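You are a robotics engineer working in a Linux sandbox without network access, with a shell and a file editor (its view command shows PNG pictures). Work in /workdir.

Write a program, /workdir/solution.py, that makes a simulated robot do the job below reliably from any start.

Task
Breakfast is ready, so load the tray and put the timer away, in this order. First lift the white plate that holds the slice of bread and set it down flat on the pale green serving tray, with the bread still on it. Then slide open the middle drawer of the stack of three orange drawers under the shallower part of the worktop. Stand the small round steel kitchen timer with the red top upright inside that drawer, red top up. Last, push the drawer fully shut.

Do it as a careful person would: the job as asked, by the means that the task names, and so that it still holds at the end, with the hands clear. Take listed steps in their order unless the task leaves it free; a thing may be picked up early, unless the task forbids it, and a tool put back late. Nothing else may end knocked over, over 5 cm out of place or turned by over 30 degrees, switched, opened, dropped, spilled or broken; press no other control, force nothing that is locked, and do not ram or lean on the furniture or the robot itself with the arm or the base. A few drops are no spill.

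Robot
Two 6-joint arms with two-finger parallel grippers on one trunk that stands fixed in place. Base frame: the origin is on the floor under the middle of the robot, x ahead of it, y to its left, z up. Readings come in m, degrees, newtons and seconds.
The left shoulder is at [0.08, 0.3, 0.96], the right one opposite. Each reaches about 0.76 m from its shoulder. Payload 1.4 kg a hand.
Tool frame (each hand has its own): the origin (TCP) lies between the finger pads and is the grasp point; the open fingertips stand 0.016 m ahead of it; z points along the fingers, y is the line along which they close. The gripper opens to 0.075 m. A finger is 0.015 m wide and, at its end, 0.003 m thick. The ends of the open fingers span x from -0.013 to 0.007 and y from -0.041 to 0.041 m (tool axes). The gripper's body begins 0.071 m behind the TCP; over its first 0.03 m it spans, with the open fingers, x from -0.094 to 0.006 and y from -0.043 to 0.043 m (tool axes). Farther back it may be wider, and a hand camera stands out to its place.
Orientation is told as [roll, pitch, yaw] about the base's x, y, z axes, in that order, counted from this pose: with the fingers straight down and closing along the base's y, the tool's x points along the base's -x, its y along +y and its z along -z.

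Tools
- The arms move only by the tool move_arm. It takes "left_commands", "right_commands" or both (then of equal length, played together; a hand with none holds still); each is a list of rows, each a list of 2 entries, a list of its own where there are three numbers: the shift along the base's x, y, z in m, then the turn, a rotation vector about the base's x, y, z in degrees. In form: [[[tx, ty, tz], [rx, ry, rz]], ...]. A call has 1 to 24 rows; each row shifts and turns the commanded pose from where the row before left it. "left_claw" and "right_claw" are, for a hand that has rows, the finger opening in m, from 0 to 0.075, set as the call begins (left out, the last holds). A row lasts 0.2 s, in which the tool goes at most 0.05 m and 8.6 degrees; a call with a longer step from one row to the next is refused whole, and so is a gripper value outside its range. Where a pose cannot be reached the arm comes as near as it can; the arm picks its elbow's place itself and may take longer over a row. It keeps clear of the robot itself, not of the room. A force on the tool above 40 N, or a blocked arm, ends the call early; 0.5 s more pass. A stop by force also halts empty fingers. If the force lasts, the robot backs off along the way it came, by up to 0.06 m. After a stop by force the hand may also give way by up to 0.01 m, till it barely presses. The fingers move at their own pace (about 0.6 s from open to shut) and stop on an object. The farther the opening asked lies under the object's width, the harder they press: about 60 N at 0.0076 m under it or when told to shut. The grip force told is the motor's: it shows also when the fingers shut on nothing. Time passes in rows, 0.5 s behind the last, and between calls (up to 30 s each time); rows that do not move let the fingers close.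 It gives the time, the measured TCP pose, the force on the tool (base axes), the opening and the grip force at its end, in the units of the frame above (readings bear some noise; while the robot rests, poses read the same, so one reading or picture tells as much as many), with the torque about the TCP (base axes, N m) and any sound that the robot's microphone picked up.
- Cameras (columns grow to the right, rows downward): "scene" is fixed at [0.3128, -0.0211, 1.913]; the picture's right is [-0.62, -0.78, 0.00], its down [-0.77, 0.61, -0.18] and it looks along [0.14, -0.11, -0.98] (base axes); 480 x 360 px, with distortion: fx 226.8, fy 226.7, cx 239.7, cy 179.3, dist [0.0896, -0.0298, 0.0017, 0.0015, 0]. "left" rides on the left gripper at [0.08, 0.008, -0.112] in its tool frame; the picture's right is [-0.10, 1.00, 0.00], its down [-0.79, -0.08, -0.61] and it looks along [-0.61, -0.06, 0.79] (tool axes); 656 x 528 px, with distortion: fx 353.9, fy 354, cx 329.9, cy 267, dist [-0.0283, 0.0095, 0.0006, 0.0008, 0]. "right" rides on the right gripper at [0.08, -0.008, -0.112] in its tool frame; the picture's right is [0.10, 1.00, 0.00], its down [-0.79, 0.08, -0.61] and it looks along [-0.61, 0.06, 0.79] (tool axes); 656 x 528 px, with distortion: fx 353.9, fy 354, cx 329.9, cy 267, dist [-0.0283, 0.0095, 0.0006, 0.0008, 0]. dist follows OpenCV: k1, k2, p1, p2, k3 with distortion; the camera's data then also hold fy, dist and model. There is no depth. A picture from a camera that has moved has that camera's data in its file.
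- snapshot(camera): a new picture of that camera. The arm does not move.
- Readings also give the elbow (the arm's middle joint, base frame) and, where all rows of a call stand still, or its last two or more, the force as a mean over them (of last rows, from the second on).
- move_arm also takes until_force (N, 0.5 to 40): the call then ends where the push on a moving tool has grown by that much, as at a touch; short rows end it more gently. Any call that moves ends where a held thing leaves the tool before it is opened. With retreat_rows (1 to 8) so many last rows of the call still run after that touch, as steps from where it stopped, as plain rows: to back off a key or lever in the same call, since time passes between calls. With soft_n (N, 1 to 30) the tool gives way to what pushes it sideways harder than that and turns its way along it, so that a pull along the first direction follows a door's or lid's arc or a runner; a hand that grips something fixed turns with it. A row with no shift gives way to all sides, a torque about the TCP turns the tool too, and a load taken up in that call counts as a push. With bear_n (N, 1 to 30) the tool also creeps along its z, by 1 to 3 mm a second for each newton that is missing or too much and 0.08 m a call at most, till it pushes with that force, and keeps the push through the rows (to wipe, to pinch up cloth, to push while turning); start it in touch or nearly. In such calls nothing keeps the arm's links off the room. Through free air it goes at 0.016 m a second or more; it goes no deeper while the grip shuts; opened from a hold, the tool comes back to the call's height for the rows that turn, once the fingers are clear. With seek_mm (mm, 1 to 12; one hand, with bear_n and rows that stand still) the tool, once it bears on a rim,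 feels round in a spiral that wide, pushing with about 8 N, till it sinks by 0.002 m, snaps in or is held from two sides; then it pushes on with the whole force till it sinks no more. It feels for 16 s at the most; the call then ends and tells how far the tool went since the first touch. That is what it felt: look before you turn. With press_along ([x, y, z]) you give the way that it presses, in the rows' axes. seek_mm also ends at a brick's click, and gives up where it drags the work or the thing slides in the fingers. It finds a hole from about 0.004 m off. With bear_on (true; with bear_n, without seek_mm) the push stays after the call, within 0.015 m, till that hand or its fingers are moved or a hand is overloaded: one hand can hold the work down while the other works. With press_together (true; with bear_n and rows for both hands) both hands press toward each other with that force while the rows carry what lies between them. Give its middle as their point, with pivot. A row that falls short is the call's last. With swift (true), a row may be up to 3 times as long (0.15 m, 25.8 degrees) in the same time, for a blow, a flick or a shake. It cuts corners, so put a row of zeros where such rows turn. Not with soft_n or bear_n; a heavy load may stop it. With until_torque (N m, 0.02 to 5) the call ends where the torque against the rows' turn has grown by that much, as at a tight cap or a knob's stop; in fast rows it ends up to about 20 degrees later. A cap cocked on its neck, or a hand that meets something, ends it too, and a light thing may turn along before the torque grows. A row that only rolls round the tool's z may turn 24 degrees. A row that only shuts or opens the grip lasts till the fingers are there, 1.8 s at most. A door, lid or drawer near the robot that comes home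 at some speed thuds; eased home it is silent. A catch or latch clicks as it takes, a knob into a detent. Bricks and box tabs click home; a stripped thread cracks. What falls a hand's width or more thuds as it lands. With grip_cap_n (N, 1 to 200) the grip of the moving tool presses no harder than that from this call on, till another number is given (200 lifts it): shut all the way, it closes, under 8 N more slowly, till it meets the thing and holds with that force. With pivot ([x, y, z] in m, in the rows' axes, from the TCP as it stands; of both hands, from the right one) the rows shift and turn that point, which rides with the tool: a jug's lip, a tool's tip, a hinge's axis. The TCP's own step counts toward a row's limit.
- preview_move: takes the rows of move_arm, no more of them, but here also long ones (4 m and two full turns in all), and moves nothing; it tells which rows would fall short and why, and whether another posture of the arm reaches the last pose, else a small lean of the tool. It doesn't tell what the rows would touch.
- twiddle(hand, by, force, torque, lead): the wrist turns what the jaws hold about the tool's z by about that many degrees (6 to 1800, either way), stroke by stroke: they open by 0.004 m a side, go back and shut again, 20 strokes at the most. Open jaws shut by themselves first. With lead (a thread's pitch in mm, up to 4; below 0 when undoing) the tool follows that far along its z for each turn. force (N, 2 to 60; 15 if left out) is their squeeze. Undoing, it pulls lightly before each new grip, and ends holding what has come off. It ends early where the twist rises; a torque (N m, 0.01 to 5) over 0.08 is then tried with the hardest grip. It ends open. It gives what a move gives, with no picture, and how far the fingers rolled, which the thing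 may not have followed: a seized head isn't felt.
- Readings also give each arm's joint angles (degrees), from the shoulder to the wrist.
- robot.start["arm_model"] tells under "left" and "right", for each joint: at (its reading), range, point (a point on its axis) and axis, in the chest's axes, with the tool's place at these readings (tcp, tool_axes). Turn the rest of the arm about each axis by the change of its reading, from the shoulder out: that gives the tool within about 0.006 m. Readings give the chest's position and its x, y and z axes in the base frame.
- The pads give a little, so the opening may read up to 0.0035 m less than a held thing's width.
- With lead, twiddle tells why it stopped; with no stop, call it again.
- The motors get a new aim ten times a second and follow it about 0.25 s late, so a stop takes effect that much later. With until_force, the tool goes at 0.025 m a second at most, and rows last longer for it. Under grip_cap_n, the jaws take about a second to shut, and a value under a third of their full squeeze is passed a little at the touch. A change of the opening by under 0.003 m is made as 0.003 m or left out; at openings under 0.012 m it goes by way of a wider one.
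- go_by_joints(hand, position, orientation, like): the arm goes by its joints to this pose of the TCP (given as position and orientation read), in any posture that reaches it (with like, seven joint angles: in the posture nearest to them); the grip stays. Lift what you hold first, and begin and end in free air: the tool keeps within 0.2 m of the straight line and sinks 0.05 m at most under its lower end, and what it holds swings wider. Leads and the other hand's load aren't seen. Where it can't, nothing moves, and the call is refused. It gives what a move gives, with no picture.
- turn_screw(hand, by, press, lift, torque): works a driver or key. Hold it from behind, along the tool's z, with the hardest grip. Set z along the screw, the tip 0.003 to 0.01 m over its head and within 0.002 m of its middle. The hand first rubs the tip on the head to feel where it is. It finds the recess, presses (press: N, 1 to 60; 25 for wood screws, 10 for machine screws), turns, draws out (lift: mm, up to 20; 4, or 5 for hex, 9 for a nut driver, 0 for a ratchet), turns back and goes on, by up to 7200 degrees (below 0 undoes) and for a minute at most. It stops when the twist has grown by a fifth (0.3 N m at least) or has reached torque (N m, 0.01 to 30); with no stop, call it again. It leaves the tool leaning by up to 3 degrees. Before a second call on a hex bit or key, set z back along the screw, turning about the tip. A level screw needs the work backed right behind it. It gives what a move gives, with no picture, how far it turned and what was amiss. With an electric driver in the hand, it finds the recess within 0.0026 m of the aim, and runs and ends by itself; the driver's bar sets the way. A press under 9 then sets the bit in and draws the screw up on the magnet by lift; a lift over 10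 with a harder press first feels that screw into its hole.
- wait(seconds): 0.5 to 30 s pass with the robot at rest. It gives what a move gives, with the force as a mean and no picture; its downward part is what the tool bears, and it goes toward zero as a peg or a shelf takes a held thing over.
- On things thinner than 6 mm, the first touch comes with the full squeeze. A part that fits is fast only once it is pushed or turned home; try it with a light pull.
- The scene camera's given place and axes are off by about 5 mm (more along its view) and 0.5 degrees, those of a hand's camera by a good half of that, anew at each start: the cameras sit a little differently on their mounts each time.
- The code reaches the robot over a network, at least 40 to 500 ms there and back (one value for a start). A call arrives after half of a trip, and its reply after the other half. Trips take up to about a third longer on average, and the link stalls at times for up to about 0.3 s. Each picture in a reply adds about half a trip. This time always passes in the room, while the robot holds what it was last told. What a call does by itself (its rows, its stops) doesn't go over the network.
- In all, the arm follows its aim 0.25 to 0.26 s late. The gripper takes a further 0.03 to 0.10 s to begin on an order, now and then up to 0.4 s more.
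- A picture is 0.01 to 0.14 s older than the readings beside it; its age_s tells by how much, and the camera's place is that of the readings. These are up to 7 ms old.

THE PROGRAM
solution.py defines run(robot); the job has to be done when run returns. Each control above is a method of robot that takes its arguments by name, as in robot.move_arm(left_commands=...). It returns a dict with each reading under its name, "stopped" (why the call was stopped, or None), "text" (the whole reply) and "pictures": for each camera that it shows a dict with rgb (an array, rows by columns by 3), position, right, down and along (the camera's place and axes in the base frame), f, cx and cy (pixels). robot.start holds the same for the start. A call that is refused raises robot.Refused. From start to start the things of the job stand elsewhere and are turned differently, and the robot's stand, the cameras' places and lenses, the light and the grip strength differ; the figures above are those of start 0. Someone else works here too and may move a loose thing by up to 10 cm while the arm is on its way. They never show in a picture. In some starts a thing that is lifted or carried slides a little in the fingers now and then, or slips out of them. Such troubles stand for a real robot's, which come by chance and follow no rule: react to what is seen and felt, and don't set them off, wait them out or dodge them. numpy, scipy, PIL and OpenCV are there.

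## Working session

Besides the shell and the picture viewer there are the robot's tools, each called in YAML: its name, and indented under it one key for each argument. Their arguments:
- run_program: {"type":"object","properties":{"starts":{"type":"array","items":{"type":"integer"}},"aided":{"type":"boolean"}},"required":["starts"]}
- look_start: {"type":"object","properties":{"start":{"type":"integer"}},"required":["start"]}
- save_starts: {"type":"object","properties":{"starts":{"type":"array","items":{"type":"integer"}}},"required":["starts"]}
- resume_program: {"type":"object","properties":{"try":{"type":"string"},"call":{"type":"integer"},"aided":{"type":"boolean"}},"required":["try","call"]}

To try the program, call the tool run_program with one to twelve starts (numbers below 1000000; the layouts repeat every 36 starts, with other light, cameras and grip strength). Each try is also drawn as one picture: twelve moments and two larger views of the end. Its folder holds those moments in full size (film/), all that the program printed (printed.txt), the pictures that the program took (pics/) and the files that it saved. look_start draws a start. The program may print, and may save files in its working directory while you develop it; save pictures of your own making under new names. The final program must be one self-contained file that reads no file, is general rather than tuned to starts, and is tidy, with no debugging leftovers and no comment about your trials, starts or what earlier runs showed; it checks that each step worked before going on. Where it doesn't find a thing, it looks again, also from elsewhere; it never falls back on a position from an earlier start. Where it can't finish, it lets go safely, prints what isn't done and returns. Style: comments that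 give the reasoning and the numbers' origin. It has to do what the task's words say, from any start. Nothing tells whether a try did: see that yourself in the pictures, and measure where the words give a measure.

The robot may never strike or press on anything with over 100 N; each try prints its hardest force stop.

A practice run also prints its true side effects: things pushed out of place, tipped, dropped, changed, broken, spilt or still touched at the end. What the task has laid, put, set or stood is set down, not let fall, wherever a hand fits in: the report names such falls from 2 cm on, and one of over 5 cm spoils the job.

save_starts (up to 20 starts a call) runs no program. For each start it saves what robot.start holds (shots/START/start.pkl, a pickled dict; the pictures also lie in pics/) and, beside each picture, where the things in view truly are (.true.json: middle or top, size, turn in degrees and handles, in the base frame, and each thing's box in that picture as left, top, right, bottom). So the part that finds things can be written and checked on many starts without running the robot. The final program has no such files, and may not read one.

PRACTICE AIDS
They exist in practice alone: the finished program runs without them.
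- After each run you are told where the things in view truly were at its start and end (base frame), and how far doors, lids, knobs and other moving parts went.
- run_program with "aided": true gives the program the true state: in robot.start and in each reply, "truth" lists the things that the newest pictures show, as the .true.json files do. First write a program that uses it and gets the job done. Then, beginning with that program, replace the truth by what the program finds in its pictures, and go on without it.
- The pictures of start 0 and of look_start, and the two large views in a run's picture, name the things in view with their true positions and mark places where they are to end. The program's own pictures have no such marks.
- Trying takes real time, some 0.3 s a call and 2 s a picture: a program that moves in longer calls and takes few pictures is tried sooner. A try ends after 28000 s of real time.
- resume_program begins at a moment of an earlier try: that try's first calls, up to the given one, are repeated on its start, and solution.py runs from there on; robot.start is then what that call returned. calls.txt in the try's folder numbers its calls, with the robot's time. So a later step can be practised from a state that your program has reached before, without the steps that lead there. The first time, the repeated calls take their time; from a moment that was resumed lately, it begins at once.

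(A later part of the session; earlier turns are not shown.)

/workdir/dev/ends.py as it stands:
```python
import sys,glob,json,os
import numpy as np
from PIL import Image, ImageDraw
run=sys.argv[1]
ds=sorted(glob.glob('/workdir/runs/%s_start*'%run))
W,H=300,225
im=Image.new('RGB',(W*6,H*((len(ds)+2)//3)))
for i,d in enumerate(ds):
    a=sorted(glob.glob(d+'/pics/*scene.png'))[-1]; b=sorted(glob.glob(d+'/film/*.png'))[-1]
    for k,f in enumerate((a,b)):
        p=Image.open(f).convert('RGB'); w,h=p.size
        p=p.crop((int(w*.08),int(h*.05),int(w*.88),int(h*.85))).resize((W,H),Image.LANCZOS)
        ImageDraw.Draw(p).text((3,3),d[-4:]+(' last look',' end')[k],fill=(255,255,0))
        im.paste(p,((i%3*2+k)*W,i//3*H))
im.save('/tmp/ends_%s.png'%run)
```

View /tmp/ends_055.png

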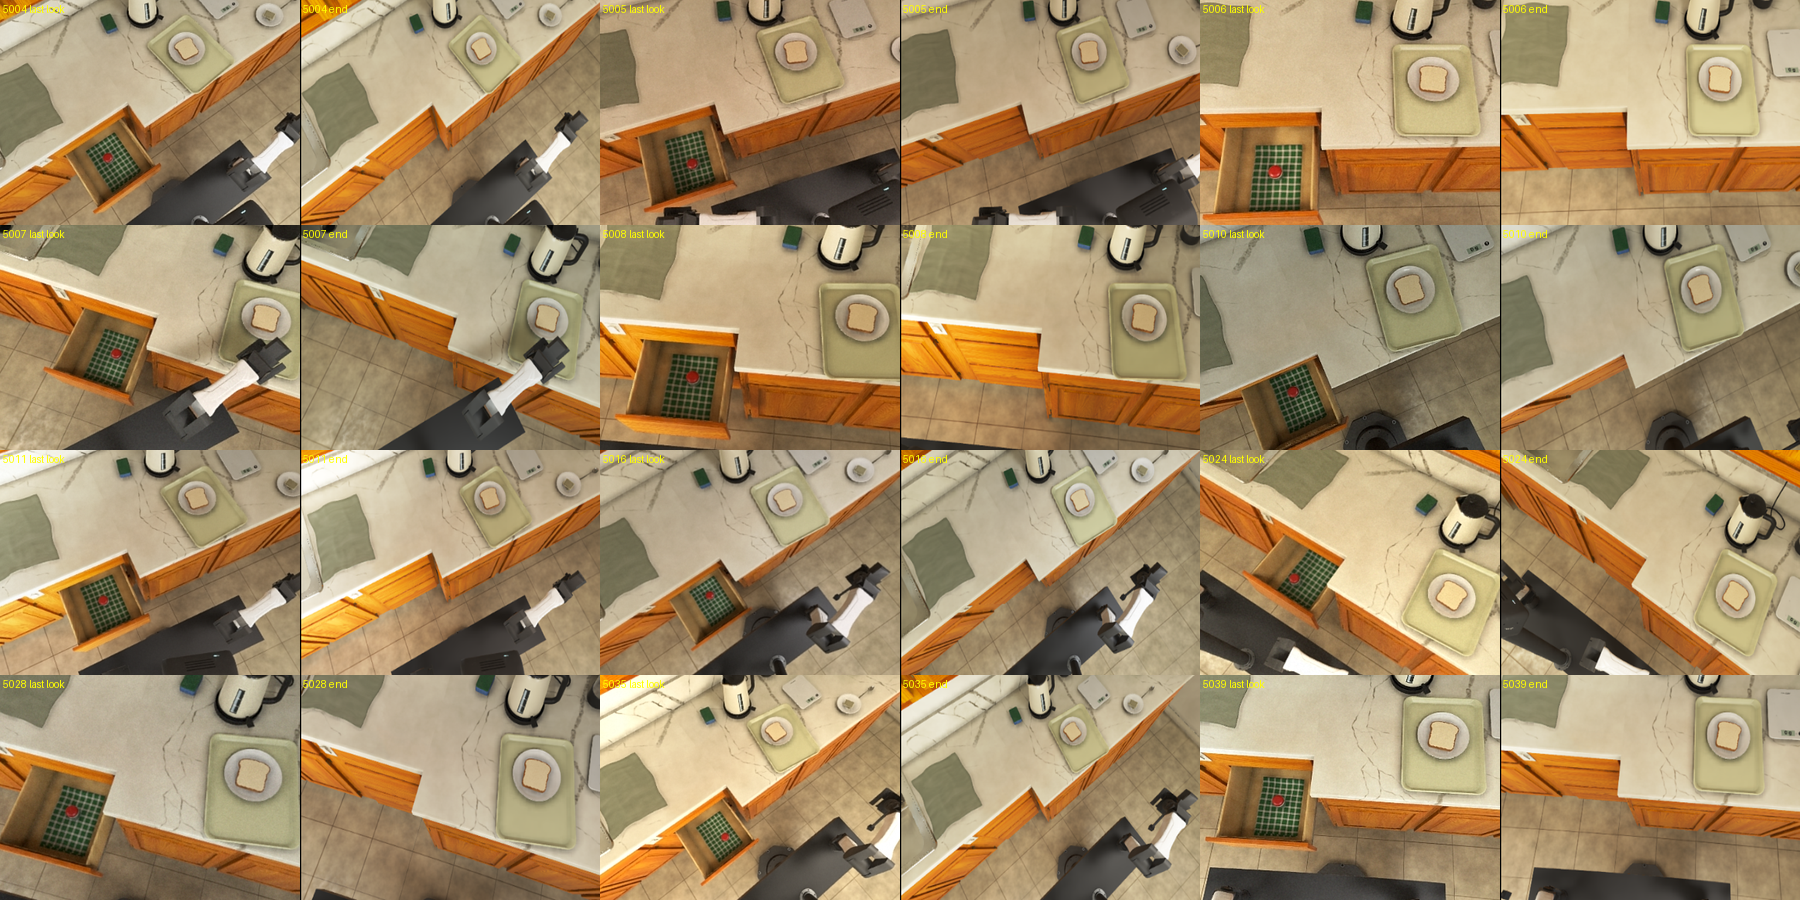

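run_program:
  starts: [5012,5013,5014,5015,5017,5018,5019,5020,5021,5022,5023,5025]

```text
start 5012: the program ran to its end; ended at 343 s after 194 calls; force stops 0; side effects: none; picture: runs/056_start5012/film.png
truly, at the start (base frame, m): side plate middle [0.65, -0.26, 0.924], turned -90.0 degrees; serving tray top [0.662, -0.571, 0.917], turned 1.0 degrees; linen drawer middle [0.813, 0.142, 0.535], slid to 0.0 (shut 0.0, open 0.4); kitchen timer middle [0.495, -0.16, 0.931], turned -90.0 degrees; dial middle [0.495, -0.16, 0.962], turned to 0.0 degrees (shut 0.0, open 355.0); slice of bread middle [0.649, -0.26, 0.927]; disposal switch middle [0.63, 0.433, 0.77], turned to -7.0 degrees (shut -7.0, open 7.0); utensil drawer middle [0.657, -0.383, 0.767], slid to 0.0 (shut 0.0, open 0.4); serving tray middle [0.662, -0.571, 0.923], turned 0.0 degrees
truly, at the end (base frame, m): side plate middle [0.706, -0.571, 0.927], turned -108.0 degrees; serving tray top [0.662, -0.571, 0.917], turned 1.0 degrees; linen drawer middle [0.813, 0.142, 0.535], slid to 0.0 (shut 0.0, open 0.4); kitchen timer middle [0.903, 0.141, 0.47], turned -74.0 degrees
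truly, parts that move: linen drawer slides from 0 (shut) to 400 (open) mm: 0 at the start, 0 to 365.2 on the way, 0 at the end; dial turns from 0 (shut) to 355 (open) degrees: 0 at the start, 0 to 0 on the way, 0 at the end; disposal switch turns from -7 (shut) to 7 (open) degrees: -7 at the start, -7 to -7 on the way, -7 at the end; utensil drawer slides from 0 (shut) to 400 (open) mm: 0 at the start, 0 to 0 on the way, 0 at the end; kettle switch turns from 0 (shut) to 14 (open) degrees: 0 at the start, 0 to 0 on the way, 0 at the end; kettle lid turns from 0 (shut) to 82 (open) degrees: -0 at the start, -0 to -0 on the way, -0 at the end; cutlery drawer slides from 0 (shut) to 400 (open) mm: 0 at the start, 0 to 0 on the way, -0 at the end; pan drawer slides from 0 (shut) to 400 (open) mm: 0 at the start, 0 to 0 on the way, 0 at the end

start 5013: the program ran to its end; ended at 336 s after 196 calls; force stops 0; side effects: none; picture: runs/056_start5013/film.png
truly, at the start (base frame, m): side plate middle [0.65, -0.16, 0.924], turned -90.0 degrees; serving tray top [0.622, -0.48, 0.917], turned -7.0 degrees; linen drawer middle [0.813, 0.242, 0.535], slid to 0.0 (shut 0.0, open 0.4); kitchen timer middle [0.495, -0.06, 0.931], turned -90.0 degrees; dial middle [0.495, -0.06, 0.962], turned to 0.0 degrees (shut 0.0, open 355.0); disposal switch middle [0.63, 0.533, 0.77], turned to -7.0 degrees (shut -7.0, open 7.0); serving tray middle [0.622, -0.48, 0.923], turned -8.0 degrees; utensil drawer middle [0.657, -0.283, 0.767], slid to 0.0 (shut 0.0, open 0.4); slice of bread middle [0.649, -0.16, 0.927]; cutlery drawer middle [0.816, 0.242, 0.767], slid to 0.0 (shut 0.0, open 0.4)
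truly, at the end (base frame, m): side plate middle [0.627, -0.469, 0.927], turned -117.0 degrees; serving tray top [0.622, -0.48, 0.917], turned -7.0 degrees; linen drawer middle [0.813, 0.242, 0.535], slid to 0.0 (shut 0.0, open 0.4); kitchen timer middle [0.889, 0.247, 0.47], turned -63.0 degrees
truly, parts that move: linen drawer slides from 0 (shut) to 400 (open) mm: 0 at the start, 0 to 360.2 on the way, 0 at the end; dial turns from 0 (shut) to 355 (open) degrees: 0 at the start, 0 to 0 on the way, 0 at the end; disposal switch turns from -7 (shut) to 7 (open) degrees: -7 at the start, -7 to -7 on the way, -7 at the end; utensil drawer slides from 0 (shut) to 400 (open) mm: 0 at the start, 0 to 0 on the way, 0 at the end; cutlery drawer slides from 0 (shut) to 400 (open) mm: 0 at the start, 0 to 0 on the way, -0 at the end; kettle switch turns from 0 (shut) to 14 (open) degrees: 0 at the start, 0 to 0 on the way, 0 at the end; tea drawer slides from 0 (shut) to 400 (open) mm: 0 at the start, 0 to 0 on the way, 0 at the end; pan drawer slides from 0 (shut) to 400 (open) mm: 0 at the start, 0 to 0 on the way, 0 at the end

start 5014: the program ran to its end; ended at 300 s after 187 calls; force stops 0; side effects: none; picture: runs/056_start5014/film.png
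truly, at the start (base frame, m): side plate middle [0.65, -0.26, 0.924], turned -90.0 degrees; serving tray top [0.65, -0.574, 0.917], turned -6.0 degrees; linen drawer middle [0.813, 0.142, 0.535], slid to 0.0 (shut 0.0, open 0.4); kitchen timer middle [0.495, -0.16, 0.931], turned -90.0 degrees; dial middle [0.495, -0.16, 0.962], turned to 0.0 degrees (shut 0.0, open 355.0); slice of bread middle [0.649, -0.26, 0.927]; utensil drawer middle [0.657, -0.383, 0.767], slid to 0.0 (shut 0.0, open 0.4); serving tray middle [0.65, -0.574, 0.923], turned -7.0 degrees
truly, at the end (base frame, m): side plate middle [0.654, -0.576, 0.927], turned -117.0 degrees; serving tray top [0.65, -0.574, 0.917], turned -6.0 degrees; linen drawer middle [0.813, 0.142, 0.535], slid to 0.0 (shut 0.0, open 0.4); kitchen timer middle [0.915, 0.129, 0.47], turned -74.0 degrees
truly, parts that move: linen drawer slides from 0 (shut) to 400 (open) mm: 0 at the start, 0 to 362.5 on the way, 0 at the end; dial turns from 0 (shut) to 355 (open) degrees: 0 at the start, 0 to 0.7 on the way, 0.7 at the end; utensil drawer slides from 0 (shut) to 400 (open) mm: 0 at the start, 0 to 0 on the way, 0 at the end; kettle switch turns from 0 (shut) to 14 (open) degrees: 0 at the start, 0 to 0 on the way, 0 at the end; tea drawer slides from 0 (shut) to 400 (open) mm: 0 at the start, 0 to 0 on the way, 0 at the end; disposal switch turns from -7 (shut) to 7 (open) degrees: -7 at the start, -7 to -7 on the way, -7 at the end; cutlery drawer slides from 0 (shut) to 400 (open) mm: 0 at the start, 0 to 0 on the way, -0 at the end; pan drawer slides from 0 (shut) to 400 (open) mm: 0 at the start, 0 to 0 on the way, 0 at the end

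start 5015: the program ran to its end; ended at 498 s after 254 calls; force stops 0; side effects: none; picture: runs/056_start5015/film.png
truly, at the start (base frame, m): side plate middle [0.65, -0.26, 0.924], turned -90.0 degrees; serving tray top [0.683, -0.543, 0.917], turned -175.0 degrees; linen drawer middle [0.813, 0.142, 0.535], slid to 0.0 (shut 0.0, open 0.4); kitchen timer middle [0.495, -0.16, 0.931], turned -90.0 degrees; dial middle [0.495, -0.16, 0.962], turned to 0.0 degrees (shut 0.0, open 355.0); slice of bread middle [0.649, -0.26, 0.927]; disposal switch middle [0.63, 0.433, 0.77], turned to -7.0 degrees (shut -7.0, open 7.0); utensil drawer middle [0.657, -0.383, 0.767], slid to 0.0 (shut 0.0, open 0.4); serving tray middle [0.683, -0.543, 0.923], turned -176.0 degrees
truly, at the end (base frame, m): side plate middle [0.718, -0.533, 0.927], turned -105.0 degrees; serving tray top [0.683, -0.543, 0.917], turned -175.0 degrees; linen drawer middle [0.813, 0.142, 0.535], slid to 0.0 (shut 0.0, open 0.4); kitchen timer middle [0.828, 0.048, 0.47], turned -82.0 degrees
truly, parts that move: linen drawer slides from 0 (shut) to 400 (open) mm: 0 at the start, 0 to 362.5 on the way, 0 at the end; dial turns from 0 (shut) to 355 (open) degrees: 0 at the start, 0 to 0 on the way, 0 at the end; disposal switch turns from -7 (shut) to 7 (open) degrees: -7 at the start, -7 to -7 on the way, -7 at the end; utensil drawer slides from 0 (shut) to 400 (open) mm: 0 at the start, 0 to 0 on the way, 0 at the end; kettle switch turns from 0 (shut) to 14 (open) degrees: 0 at the start, 0 to 0 on the way, 0 at the end; tea drawer slides from 0 (shut) to 400 (open) mm: 0 at the start, 0 to 0 on the way, 0 at the end; cutlery drawer slides from 0 (shut) to 400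 (open) mm: 0 at the start, 0 to 0 on the way, -0 at the end; pan drawer slides from 0 (shut) to 400 (open) mm: 0 at the start, 0 to 0 on the way, 0 at the end

start 5017: the program ran to its end; ended at 359 s after 241 calls; force stops 0; side effects: none; picture: runs/056_start5017/film.png
truly, at the start (base frame, m): side plate middle [0.7, -0.21, 0.924], turned -90.0 degrees; serving tray top [0.711, -0.534, 0.917], turned 13.0 degrees; linen drawer middle [0.863, 0.192, 0.535], slid to 0.0 (shut 0.0, open 0.4); kitchen timer middle [0.545, -0.11, 0.931], turned -90.0 degrees; dial middle [0.545, -0.11, 0.962], turned to 0.0 degrees (shut 0.0, open 355.0); slice of bread middle [0.699, -0.21, 0.927]; utensil drawer middle [0.707, -0.333, 0.767], slid to 0.0 (shut 0.0, open 0.4); disposal switch middle [0.68, 0.483, 0.77], turned to -7.0 degrees (shut -7.0, open 7.0); serving tray middle [0.711, -0.534, 0.923], turned 12.0 degrees
truly, at the end (base frame, m): side plate middle [0.744, -0.529, 0.927], turned -98.0 degrees; serving tray top [0.711, -0.534, 0.917], turned 13.0 degrees; linen drawer middle [0.863, 0.192, 0.535], slid to -0.0 (shut 0.0, open 0.4); kitchen timer middle [0.933, 0.182, 0.47], turned -62.0 degrees
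truly, parts that move: linen drawer slides from 0 (shut) to 400 (open) mm: 0 at the start, 0 to 366.4 on the way, -0 at the end; dial turns from 0 (shut) to 355 (open) degrees: 0 at the start, 0 to 0.6 on the way, 0.6 at the end; utensil drawer slides from 0 (shut) to 400 (open) mm: 0 at the start, 0 to 0 on the way, 0 at the end; disposal switch turns from -7 (shut) to 7 (open) degrees: -7 at the start, -7 to -7 on the way, -7 at the end; kettle switch turns from 0 (shut) to 14 (open) degrees: 0 at the start, 0 to 0 on the way, 0 at the end; tea drawer slides from 0 (shut) to 400 (open) mm: 0 at the start, 0 to 0 on the way, 0 at the end; kitchen scale tare button slides from 0 (shut) to 2 (open) mm: -0 at the start, -0 to -0 on the way, -0 at the end; cutlery drawer slides from 0 (shut) to 400 (open) mm: 0 at the start, 0 to 0 on the way, -0 at the end

start 5018: the program ran to its end; ended at 292 s after 193 calls; force stops 0; side effects: none; picture: runs/056_start5018/film.png
truly, at the start (base frame, m): side plate middle [0.65, -0.21, 0.924], turned -90.0 degrees; serving tray top [0.656, -0.503, 0.917], turned -177.0 degrees; linen drawer middle [0.813, 0.192, 0.535], slid to 0.0 (shut 0.0, open 0.4); kitchen timer middle [0.495, -0.11, 0.931], turned -90.0 degrees; dial middle [0.495, -0.11, 0.962], turned to 0.0 degrees (shut 0.0, open 355.0); disposal switch middle [0.63, 0.483, 0.77], turned to -7.0 degrees (shut -7.0, open 7.0); slice of bread middle [0.649, -0.21, 0.927]; utensil drawer middle [0.657, -0.333, 0.767], slid to 0.0 (shut 0.0, open 0.4); serving tray middle [0.656, -0.503, 0.923], turned -178.0 degrees; cutlery drawer middle [0.816, 0.192, 0.767], slid to 0.0 (shut 0.0, open 0.4)
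truly, at the end (base frame, m): side plate middle [0.685, -0.495, 0.927], turned -108.0 degrees; serving tray top [0.656, -0.503, 0.917], turned -177.0 degrees; linen drawer middle [0.813, 0.192, 0.535], slid to 0.0 (shut 0.0, open 0.4); kitchen timer middle [0.883, 0.197, 0.47], turned -60.0 degrees
truly, parts that move: linen drawer slides from 0 (shut) to 400 (open) mm: 0 at the start, 0 to 349.6 on the way, 0 at the end; dial turns from 0 (shut) to 355 (open) degrees: 0 at the start, 0 to 0 on the way, 0 at the end; disposal switch turns from -7 (shut) to 7 (open) degrees: -7 at the start, -7 to -7 on the way, -7 at the end; utensil drawer slides from 0 (shut) to 400 (open) mm: 0 at the start, 0 to 0 on the way, 0 at the end; cutlery drawer slides from 0 (shut) to 400 (open) mm: 0 at the start, 0 to 0 on the way, -0 at the end; kettle switch turns from 0 (shut) to 14 (open) degrees: 0 at the start, 0 to 0 on the way, 0 at the end; tea drawer slides from 0 (shut) to 400 (open) mm: 0 at the start, 0 to 0 on the way, 0 at the end; pan drawer slides from 0 (shut) to 400 (open) mm: 0 at the start, 0 to 0 on the way, 0 at the end

start 5019: the program ran to its end; ended at 423 s after 232 calls; force stops 0; side effects: none; picture: runs/056_start5019/film.png
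truly, at the start (base frame, m): side plate middle [0.75, -0.06, 0.924], turned -90.0 degrees; serving tray top [0.719, -0.346, 0.917], turned 179.0 degrees; linen drawer middle [0.913, 0.342, 0.535], slid to 0.0 (shut 0.0, open 0.4); kitchen timer middle [0.595, 0.04, 0.931], turned -90.0 degrees; serving tray middle [0.719, -0.346, 0.923], turned 178.0 degrees; dial middle [0.595, 0.04, 0.962], turned to 0.0 degrees (shut 0.0, open 355.0); utensil drawer middle [0.757, -0.183, 0.767], slid to 0.0 (shut 0.0, open 0.4); slice of bread middle [0.749, -0.06, 0.927]
truly, at the end (base frame, m): side plate middle [0.753, -0.343, 0.927], turned -107.0 degrees; serving tray top [0.719, -0.346, 0.917], turned 179.0 degrees; linen drawer middle [0.913, 0.342, 0.535], slid to 0.0 (shut 0.0, open 0.4); kitchen timer middle [0.982, 0.348, 0.47], turned -52.0 degrees
truly, parts that move: linen drawer slides from 0 (shut) to 400 (open) mm: 0 at the start, 0 to 377.6 on the way, 0 at the end; dial turns from 0 (shut) to 355 (open) degrees: 0 at the start, 0 to 0.2 on the way, 0 at the end; utensil drawer slides from 0 (shut) to 400 (open) mm: 0 at the start, 0 to 0 on the way, 0 at the end; kettle switch turns from 0 (shut) to 14 (open) degrees: 0 at the start, 0 to 0 on the way, 0 at the end; cutlery drawer slides from 0 (shut) to 400 (open) mm: 0 at the start, 0 to 0 on the way, -0 at the end; disposal switch turns from -7 (shut) to 7 (open) degrees: -7 at the start, -7 to -7 on the way, -7 at the end; pan drawer slides from 0 (shut) to 400 (open) mm: 0 at the start, 0 to 0 on the way, 0 at the end

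start 5020: the program ran to its end; ended at 354 s after 193 calls; force stops 0; side effects: none; picture: runs/056_start5020/film.png
truly, at the start (base frame, m): side plate middle [0.65, -0.26, 0.924], turned -90.0 degrees; serving tray top [0.665, -0.558, 0.917], turned -5.0 degrees; linen drawer middle [0.813, 0.142, 0.535], slid to 0.0 (shut 0.0, open 0.4); kitchen timer middle [0.495, -0.16, 0.931], turned -90.0 degrees; dial middle [0.495, -0.16, 0.962], turned to 0.0 degrees (shut 0.0, open 355.0); slice of bread middle [0.649, -0.26, 0.927]; disposal switch middle [0.63, 0.433, 0.77], turned to -7.0 degrees (shut -7.0, open 7.0); utensil drawer middle [0.657, -0.383, 0.767], slid to 0.0 (shut 0.0, open 0.4); serving tray middle [0.665, -0.558, 0.923], turned -6.0 degrees
truly, at the end (base frame, m): side plate middle [0.698, -0.557, 0.927], turned -107.0 degrees; serving tray top [0.665, -0.558, 0.917], turned -5.0 degrees; linen drawer middle [0.813, 0.142, 0.535], slid to 0.0 (shut 0.0, open 0.4); kitchen timer middle [0.879, 0.134, 0.47], turned -91.0 degrees
truly, parts that move: linen drawer slides from 0 (shut) to 400 (open) mm: 0 at the start, 0 to 339.4 on the way, 0 at the end; dial turns from 0 (shut) to 355 (open) degrees: 0 at the start, 0 to 0 on the way, 0 at the end; disposal switch turns from -7 (shut) to 7 (open) degrees: -7 at the start, -7 to -7 on the way, -7 at the end; utensil drawer slides from 0 (shut) to 400 (open) mm: 0 at the start, 0 to 0 on the way, 0 at the end; kettle switch turns from 0 (shut) to 14 (open) degrees: 0 at the start, 0 to 0 on the way, 0 at the end; tea drawer slides from 0 (shut) to 400 (open) mm: 0 at the start, 0 to 0 on the way, 0 at the end; kettle lid turns from 0 (shut) to 82 (open) degrees: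 -0 at the start, -0 to -0 on the way, -0 at the end; cutlery drawer slides from 0 (shut) to 400 (open) mm: 0 at the start, 0 to 0 on the way, -0 at the end

start 5021: the program ran to its end; ended at 376 s after 191 calls; force stops 0; side effects: none; picture: runs/056_start5021/film.png
truly, at the start (base frame, m): side plate middle [0.65, -0.26, 0.924], turned -90.0 degrees; serving tray top [0.652, -0.61, 0.917], turned -178.0 degrees; linen drawer middle [0.813, 0.142, 0.535], slid to 0.0 (shut 0.0, open 0.4); kitchen timer middle [0.495, -0.16, 0.931], turned -90.0 degrees; dial middle [0.495, -0.16, 0.962], turned to 0.0 degrees (shut 0.0, open 355.0); slice of bread middle [0.649, -0.26, 0.927]; utensil drawer middle [0.657, -0.383, 0.767], slid to 0.0 (shut 0.0, open 0.4); serving tray middle [0.652, -0.61, 0.923], turned -179.0 degrees
truly, at the end (base frame, m): side plate middle [0.688, -0.607, 0.927], turned -109.0 degrees; serving tray top [0.652, -0.61, 0.917], turned -178.0 degrees; linen drawer middle [0.813, 0.142, 0.535], slid to 0.0 (shut 0.0, open 0.4); kitchen timer middle [0.897, 0.142, 0.47], turned -75.0 degrees
truly, parts that move: linen drawer slides from 0 (shut) to 400 (open) mm: 0 at the start, 0 to 361.2 on the way, 0 at the end; dial turns from 0 (shut) to 355 (open) degrees: 0 at the start, 0 to 0.6 on the way, 0.6 at the end; utensil drawer slides from 0 (shut) to 400 (open) mm: 0 at the start, 0 to 0 on the way, 0 at the end; kettle switch turns from 0 (shut) to 14 (open) degrees: 0 at the start, 0 to 0 on the way, 0 at the end; kitchen scale tare button slides from 0 (shut) to 2 (open) mm: -0 at the start, -0 to -0 on the way, -0 at the end; cutlery drawer slides from 0 (shut) to 400 (open) mm: 0 at the start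, 0 to 0 on the way, -0 at the end; pan drawer slides from 0 (shut) to 400 (open) mm: 0 at the start, 0 to 0 on the way, 0 at the end

start 5022: the program ran to its end; ended at 305 s after 188 calls; force stops 0; side effects: none; picture: runs/056_start5022/film.png
truly, at the start (base frame, m): side plate middle [0.65, -0.26, 0.924], turned -90.0 degrees; serving tray top [0.671, -0.617, 0.917], turned 4.0 degrees; linen drawer middle [0.813, 0.142, 0.535], slid to 0.0 (shut 0.0, open 0.4); kitchen timer middle [0.495, -0.16, 0.931], turned -90.0 degrees; dial middle [0.495, -0.16, 0.962], turned to 0.0 degrees (shut 0.0, open 355.0); slice of bread middle [0.649, -0.26, 0.927]; disposal switch middle [0.63, 0.433, 0.77], turned to -7.0 degrees (shut -7.0, open 7.0); utensil drawer middle [0.657, -0.383, 0.767], slid to 0.0 (shut 0.0, open 0.4); serving tray middle [0.671, -0.617, 0.923], turned 3.0 degrees
truly, at the end (base frame, m): side plate middle [0.708, -0.613, 0.927], turned -108.0 degrees; serving tray top [0.671, -0.617, 0.917], turned 4.0 degrees; linen drawer middle [0.813, 0.142, 0.535], slid to 0.0 (shut 0.0, open 0.4); kitchen timer middle [0.866, 0.14, 0.47], turned -93.0 degrees
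truly, parts that move: linen drawer slides from 0 (shut) to 400 (open) mm: 0 at the start, 0 to 344.5 on the way, 0 at the end; dial turns from 0 (shut) to 355 (open) degrees: 0 at the start, 0 to 0.3 on the way, 0.3 at the end; disposal switch turns from -7 (shut) to 7 (open) degrees: -7 at the start, -7 to -7 on the way, -7 at the end; utensil drawer slides from 0 (shut) to 400 (open) mm: 0 at the start, 0 to 0 on the way, 0 at the end; kettle switch turns from 0 (shut) to 14 (open) degrees: 0 at the start, 0 to 0 on the way, 0 at the end; tea drawer slides from 0 (shut) to 400 (open) mm: 0 at the start, 0 to 0 on the way, 0 at the end; kettle lid turns from 0 (shut) to 82 (open) degrees: -0 at the start, -0 to -0 on the way, -0 at the end; cutlery drawer slides from 0 (shut) to 400 (open) mm: 0 at the start, 0 to 0 on the way, -0 at the end

start 5023: the program ran to its end; ended at 384 s after 199 calls; force stops 0; side effects: none; picture: runs/056_start5023/film.png
truly, at the start (base frame, m): side plate middle [0.65, -0.16, 0.924], turned -90.0 degrees; serving tray top [0.627, -0.48, 0.917], turned -5.0 degrees; linen drawer middle [0.813, 0.242, 0.535], slid to 0.0 (shut 0.0, open 0.4); kitchen timer middle [0.495, -0.06, 0.931], turned -90.0 degrees; dial middle [0.495, -0.06, 0.962], turned to 0.0 degrees (shut 0.0, open 355.0); disposal switch middle [0.63, 0.533, 0.77], turned to -7.0 degrees (shut -7.0, open 7.0); serving tray middle [0.627, -0.48, 0.923], turned -6.0 degrees; utensil drawer middle [0.657, -0.283, 0.767], slid to 0.0 (shut 0.0, open 0.4); slice of bread middle [0.649, -0.16, 0.927]; cutlery drawer middle [0.816, 0.242, 0.767], slid to 0.0 (shut 0.0, open 0.4)
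truly, at the end (base frame, m): side plate middle [0.66, -0.482, 0.927], turned -108.0 degrees; serving tray top [0.627, -0.48, 0.917], turned -5.0 degrees; linen drawer middle [0.813, 0.242, 0.535], slid to -0.0 (shut 0.0, open 0.4); kitchen timer middle [0.888, 0.219, 0.47], turned -45.0 degrees
truly, parts that move: linen drawer slides from 0 (shut) to 400 (open) mm: 0 at the start, 0 to 365.8 on the way, -0 at the end; dial turns from 0 (shut) to 355 (open) degrees: 0 at the start, 0 to 0 on the way, 0 at the end; disposal switch turns from -7 (shut) to 7 (open) degrees: -7 at the start, -7 to -7 on the way, -7 at the end; utensil drawer slides from 0 (shut) to 400 (open) mm: 0 at the start, 0 to 0 on the way, 0 at the end; cutlery drawer slides from 0 (shut) to 400 (open) mm: 0 at the start, 0 to 0 on the way, -0 at the end; kettle switch turns from 0 (shut) to 14 (open) degrees: 0 at the start, 0 to 0 on the way, 0 at the end; tea drawer slides from 0 (shut) to 400 (open) mm: 0 at the start, 0 to 0 on the way, 0 at the end; pan drawer slides from 0 (shut) to 400 (open) mm: 0 at the start, 0 to 0 on the way, 0 at the end

start 5025: the program ran to its end; ended at 420 s after 239 calls; force stops 0; side effects: none; picture: runs/056_start5025/film.png
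truly, at the start (base frame, m): side plate middle [0.65, -0.26, 0.924], turned -90.0 degrees; serving tray top [0.675, -0.554, 0.917], turned -174.0 degrees; linen drawer middle [0.813, 0.142, 0.535], slid to 0.0 (shut 0.0, open 0.4); kitchen timer middle [0.495, -0.16, 0.931], turned -90.0 degrees; dial middle [0.495, -0.16, 0.962], turned to 0.0 degrees (shut 0.0, open 355.0); slice of bread middle [0.649, -0.26, 0.927]; utensil drawer middle [0.657, -0.383, 0.767], slid to 0.0 (shut 0.0, open 0.4); serving tray middle [0.675, -0.554, 0.923], turned -174.0 degrees
truly, at the end (base frame, m): side plate middle [0.706, -0.545, 0.927], turned -108.0 degrees; serving tray top [0.675, -0.554, 0.917], turned -174.0 degrees; linen drawer middle [0.813, 0.142, 0.535], slid to 0.0 (shut 0.0, open 0.4); kitchen timer middle [0.904, 0.144, 0.47], turned -85.0 degrees
truly, parts that move: linen drawer slides from 0 (shut) to 400 (open) mm: 0 at the start, 0 to 365.2 on the way, 0 at the end; dial turns from 0 (shut) to 355 (open) degrees: 0 at the start, 0 to 1.1 on the way, 0.9 at the end; utensil drawer slides from 0 (shut) to 400 (open) mm: 0 at the start, 0 to 0 on the way, 0 at the end; kettle switch turns from 0 (shut) to 14 (open) degrees: 0 at the start, 0 to 0 on the way, 0 at the end; tea drawer slides from 0 (shut) to 400 (open) mm: 0 at the start, 0 to 0 on the way, 0 at the end; kitchen scale tare button slides from 0 (shut) to 2 (open) mm: -0 at the start, -0 to -0 on the way, -0 at the end; disposal switch turns from -7 (shut) to 7 (open) degrees: -7 at the start, -7 to -7 on the way, -7 at the end; cutlery drawer slides from 0 (shut) to 400 (open) mm: 0 at the start, 0 to 0 on the way, -0 at the end
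```

```bash
cd /workdir; for d in runs/056_*; do echo "$d: $(cat $d/printed.txt)"; done; python3 dev/ends.py 056; ls runs/056_start5015/pics | grep png | tr '\n' ' '; echo; ls runs/056_start5013/pics | grep png | tr '\n' ' '; echo;  ls runs/056_start5014/pics | grep png | tr '\n' ' '; echo; ls runs/056_start5025/pics | grep png | tr '\n' ' '; echo; ls runs/056_start5017/pics | grep png | tr '\n' ' '; cat runs/056_start5015/calls.txt | awk '{print $4,$5,$6,$7}' | sort | uniq -c
```

```text
runs/056_start5012: 
runs/056_start5013: 
runs/056_start5014: 
runs/056_start5015: 
runs/056_start5017: 
runs/056_start5018: 
runs/056_start5019: 
runs/056_start5020: 
runs/056_start5021: 
runs/056_start5022: 
runs/056_start5023: 
runs/056_start5025: 
000_left.png 000_right.png 000_scene.png 006_scene.png 007_scene.png 008_scene.png 009_scene.png 015_right.png 016_scene.png 018_right.png 019_scene.png 025_scene.png 030_scene.png 039_scene.png 040_scene.png 041_scene.png 042_scene.png 125_scene.png 131_left.png 142_right.png 148_right.png 150_right.png 180_scene.png 184_right.png 189_right.png 191_right.png 236_scene.png 
000_left.png 000_right.png 000_scene.png 006_scene.png 007_scene.png 008_scene.png 009_scene.png 014_right.png 015_scene.png 017_right.png 018_scene.png 024_scene.png 029_scene.png 034_scene.png 043_scene.png 044_scene.png 045_scene.png 046_scene.png 116_scene.png 121_left.png 123_left.png 126_left.png 171_scene.png 
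000_left.png 000_right.png 000_scene.png 006_scene.png 007_scene.png 008_scene.png 009_scene.png 014_right.png 015_scene.png 017_right.png 018_scene.png 024_scene.png 029_scene.png 034_scene.png 042_scene.png 043_scene.png 044_scene.png 045_scene.png 110_scene.png 118_left.png 121_left.png 123_left.png 161_scene.png 
000_left.png 000_right.png 000_scene.png 006_scene.png 007_scene.png 008_scene.png 009_scene.png 015_right.png 016_scene.png 018_right.png 019_scene.png 025_scene.png 030_scene.png 038_scene.png 039_scene.png 040_scene.png 041_scene.png 123_scene.png 129_left.png 139_right.png 141_right.png 143_right.png 172_scene.png 177_left.png 179_left.png 181_left.png 220_scene.png 
000_left.png 000_right.png 000_scene.png 006_scene.png 007_scene.png 008_scene.png 009_scene.png 013_right.png 014_scene.png 016_right.png 017_scene.png 027_scene.png 032_scene.png 040_scene.png 041_scene.png 042_scene.png 043_scene.png 160_scene.png 166_left.png 168_left.png 171_left.png 220_scene.png       8 go_by_joints   
    222 move_arm   
     24 snapshot   
```

View /tmp/ends_056.png

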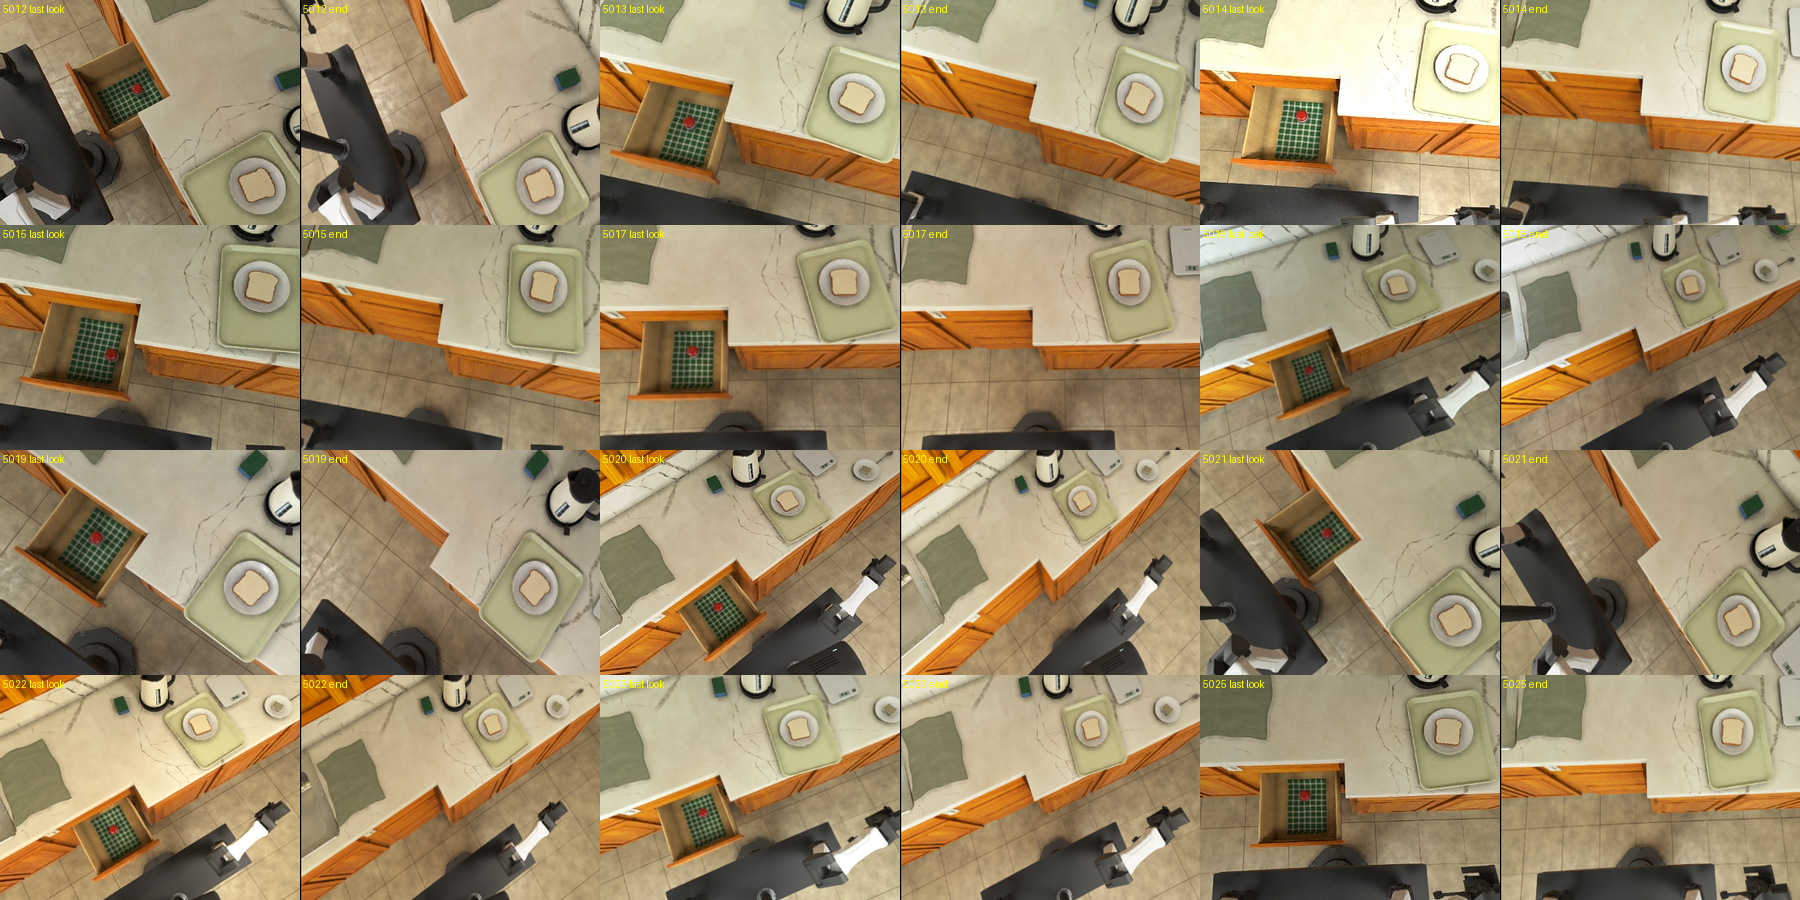

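View /workdir/runs/056_start5015/film.png

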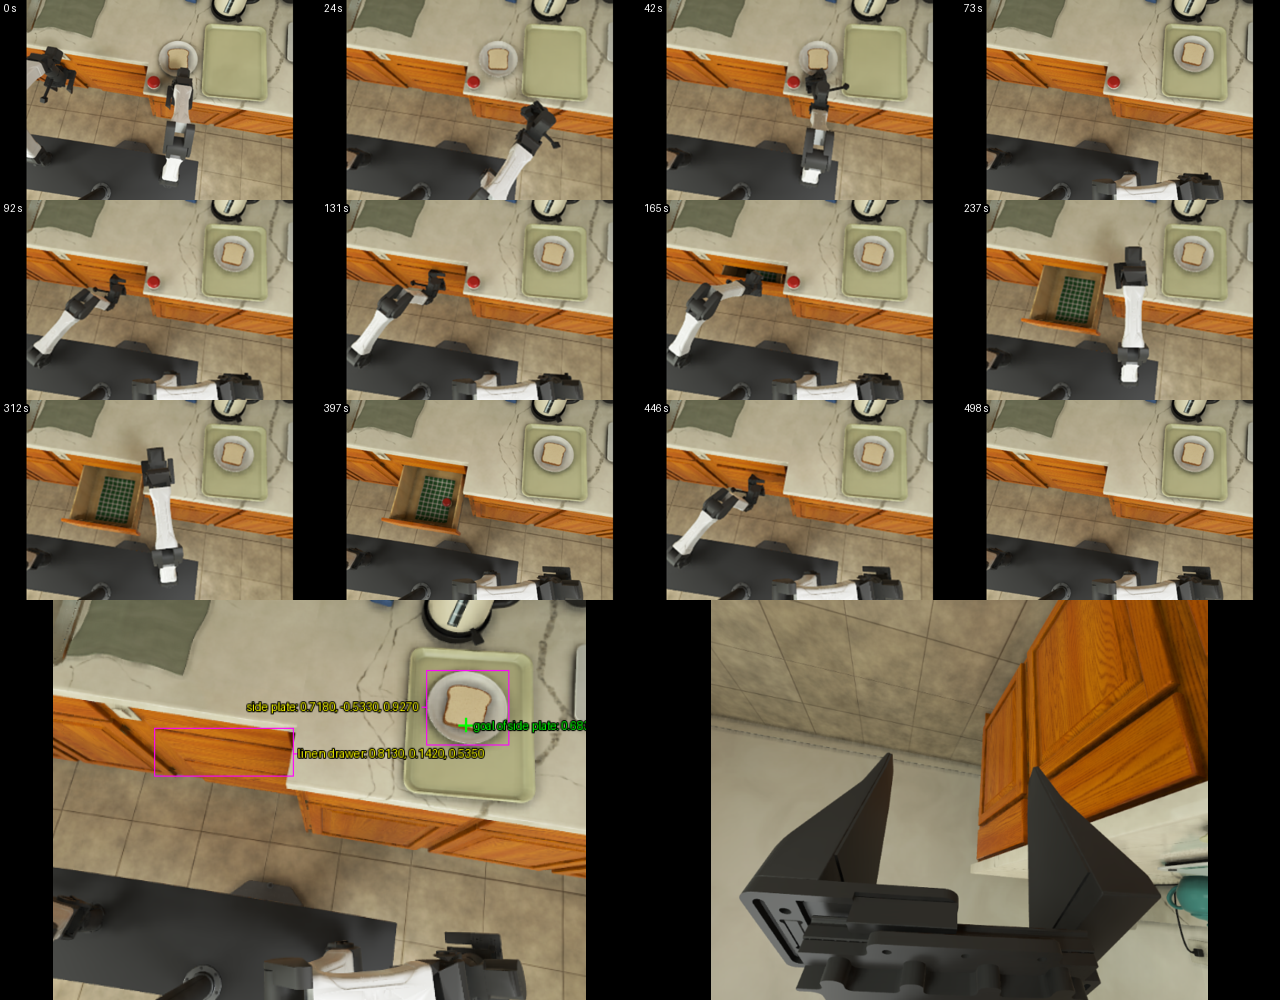

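```bash
cd /workdir; python3 - <<'E'
from PIL import Image, ImageDraw
rows=[('056_start5013',['009_scene','024_scene','029_scene','034_scene','043_scene']),('056_start5014',['009_scene','024_scene','029_scene','034_scene','042_scene']),('056_start5015',['125_scene','131_left','142_right','180_scene','184_right']),('056_start5025',['123_scene','129_left','139_right','172_scene','177_left'])]
W,H=380,285
im=Image.new('RGB',(W*5,H*4))
for r,(d,fs) in enumerate(rows):
    for c,f in enumerate(fs):
        p=Image.open('runs/%s/pics/%s.png'%(d,f)).convert('RGB').resize((W,H),Image.LANCZOS)
        ImageDraw.Draw(p).text((3,3),d[-4:]+' '+f,fill=(255,0,0)); im.paste(p,(c*W,r*H))
im.save('/tmp/m.png')
E
sed -n 17,36p runs/056_start5013/calls.txt | tr '\n' ';'; echo; sed -n 17,36p runs/056_start5014/calls.txt | tr '\n' ';'; echo;  sed -n 17,36p runs/056_start5012/calls.txt | tr '\n' ';'
```

```text
17 31.5 s move_arm;18 33.2 s move_arm;19 35.5 s move_arm;20 37.0 s move_arm;21 37.1 s snapshot;22 43.2 s move_arm;23 44.5 s move_arm;24 45.8 s move_arm;25 45.9 s snapshot;26 52.0 s move_arm;27 53.3 s move_arm;28 54.6 s move_arm;29 54.7 s snapshot;30 57.1 s move_arm;31 59.0 s move_arm;32 60.9 s move_arm;33 66.4 s move_arm;34 68.0 s move_arm;35 68.9 s go_by_joints;36 69.1 s snapshot;
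17 30.1 s move_arm;18 31.5 s move_arm;19 33.5 s move_arm;20 35.3 s move_arm;21 35.4 s snapshot;22 41.2 s move_arm;23 42.4 s move_arm;24 43.6 s move_arm;25 43.7 s snapshot;26 49.7 s move_arm;27 50.9 s move_arm;28 52.1 s move_arm;29 52.2 s snapshot;30 54.5 s move_arm;31 56.3 s move_arm;32 58.1 s move_arm;33 62.9 s move_arm;34 63.7 s go_by_joints;35 63.8 s snapshot;36 64.5 s snapshot;
17 34.1 s move_arm;18 35.9 s move_arm;19 37.3 s move_arm;20 39.5 s move_arm;21 41.2 s move_arm;22 41.5 s snapshot;23 47.6 s move_arm;24 49.0 s move_arm;25 50.4 s move_arm;26 50.7 s snapshot;27 54.1 s move_arm;28 56.1 s move_arm;29 58.0 s move_arm;30 63.1 s move_arm;31 64.1 s go_by_joints;32 64.3 s snapshot;33 65.2 s snapshot;34 66.5 s snapshot;35 67.0 s snapshot;36 72.4 s move_arm;
```

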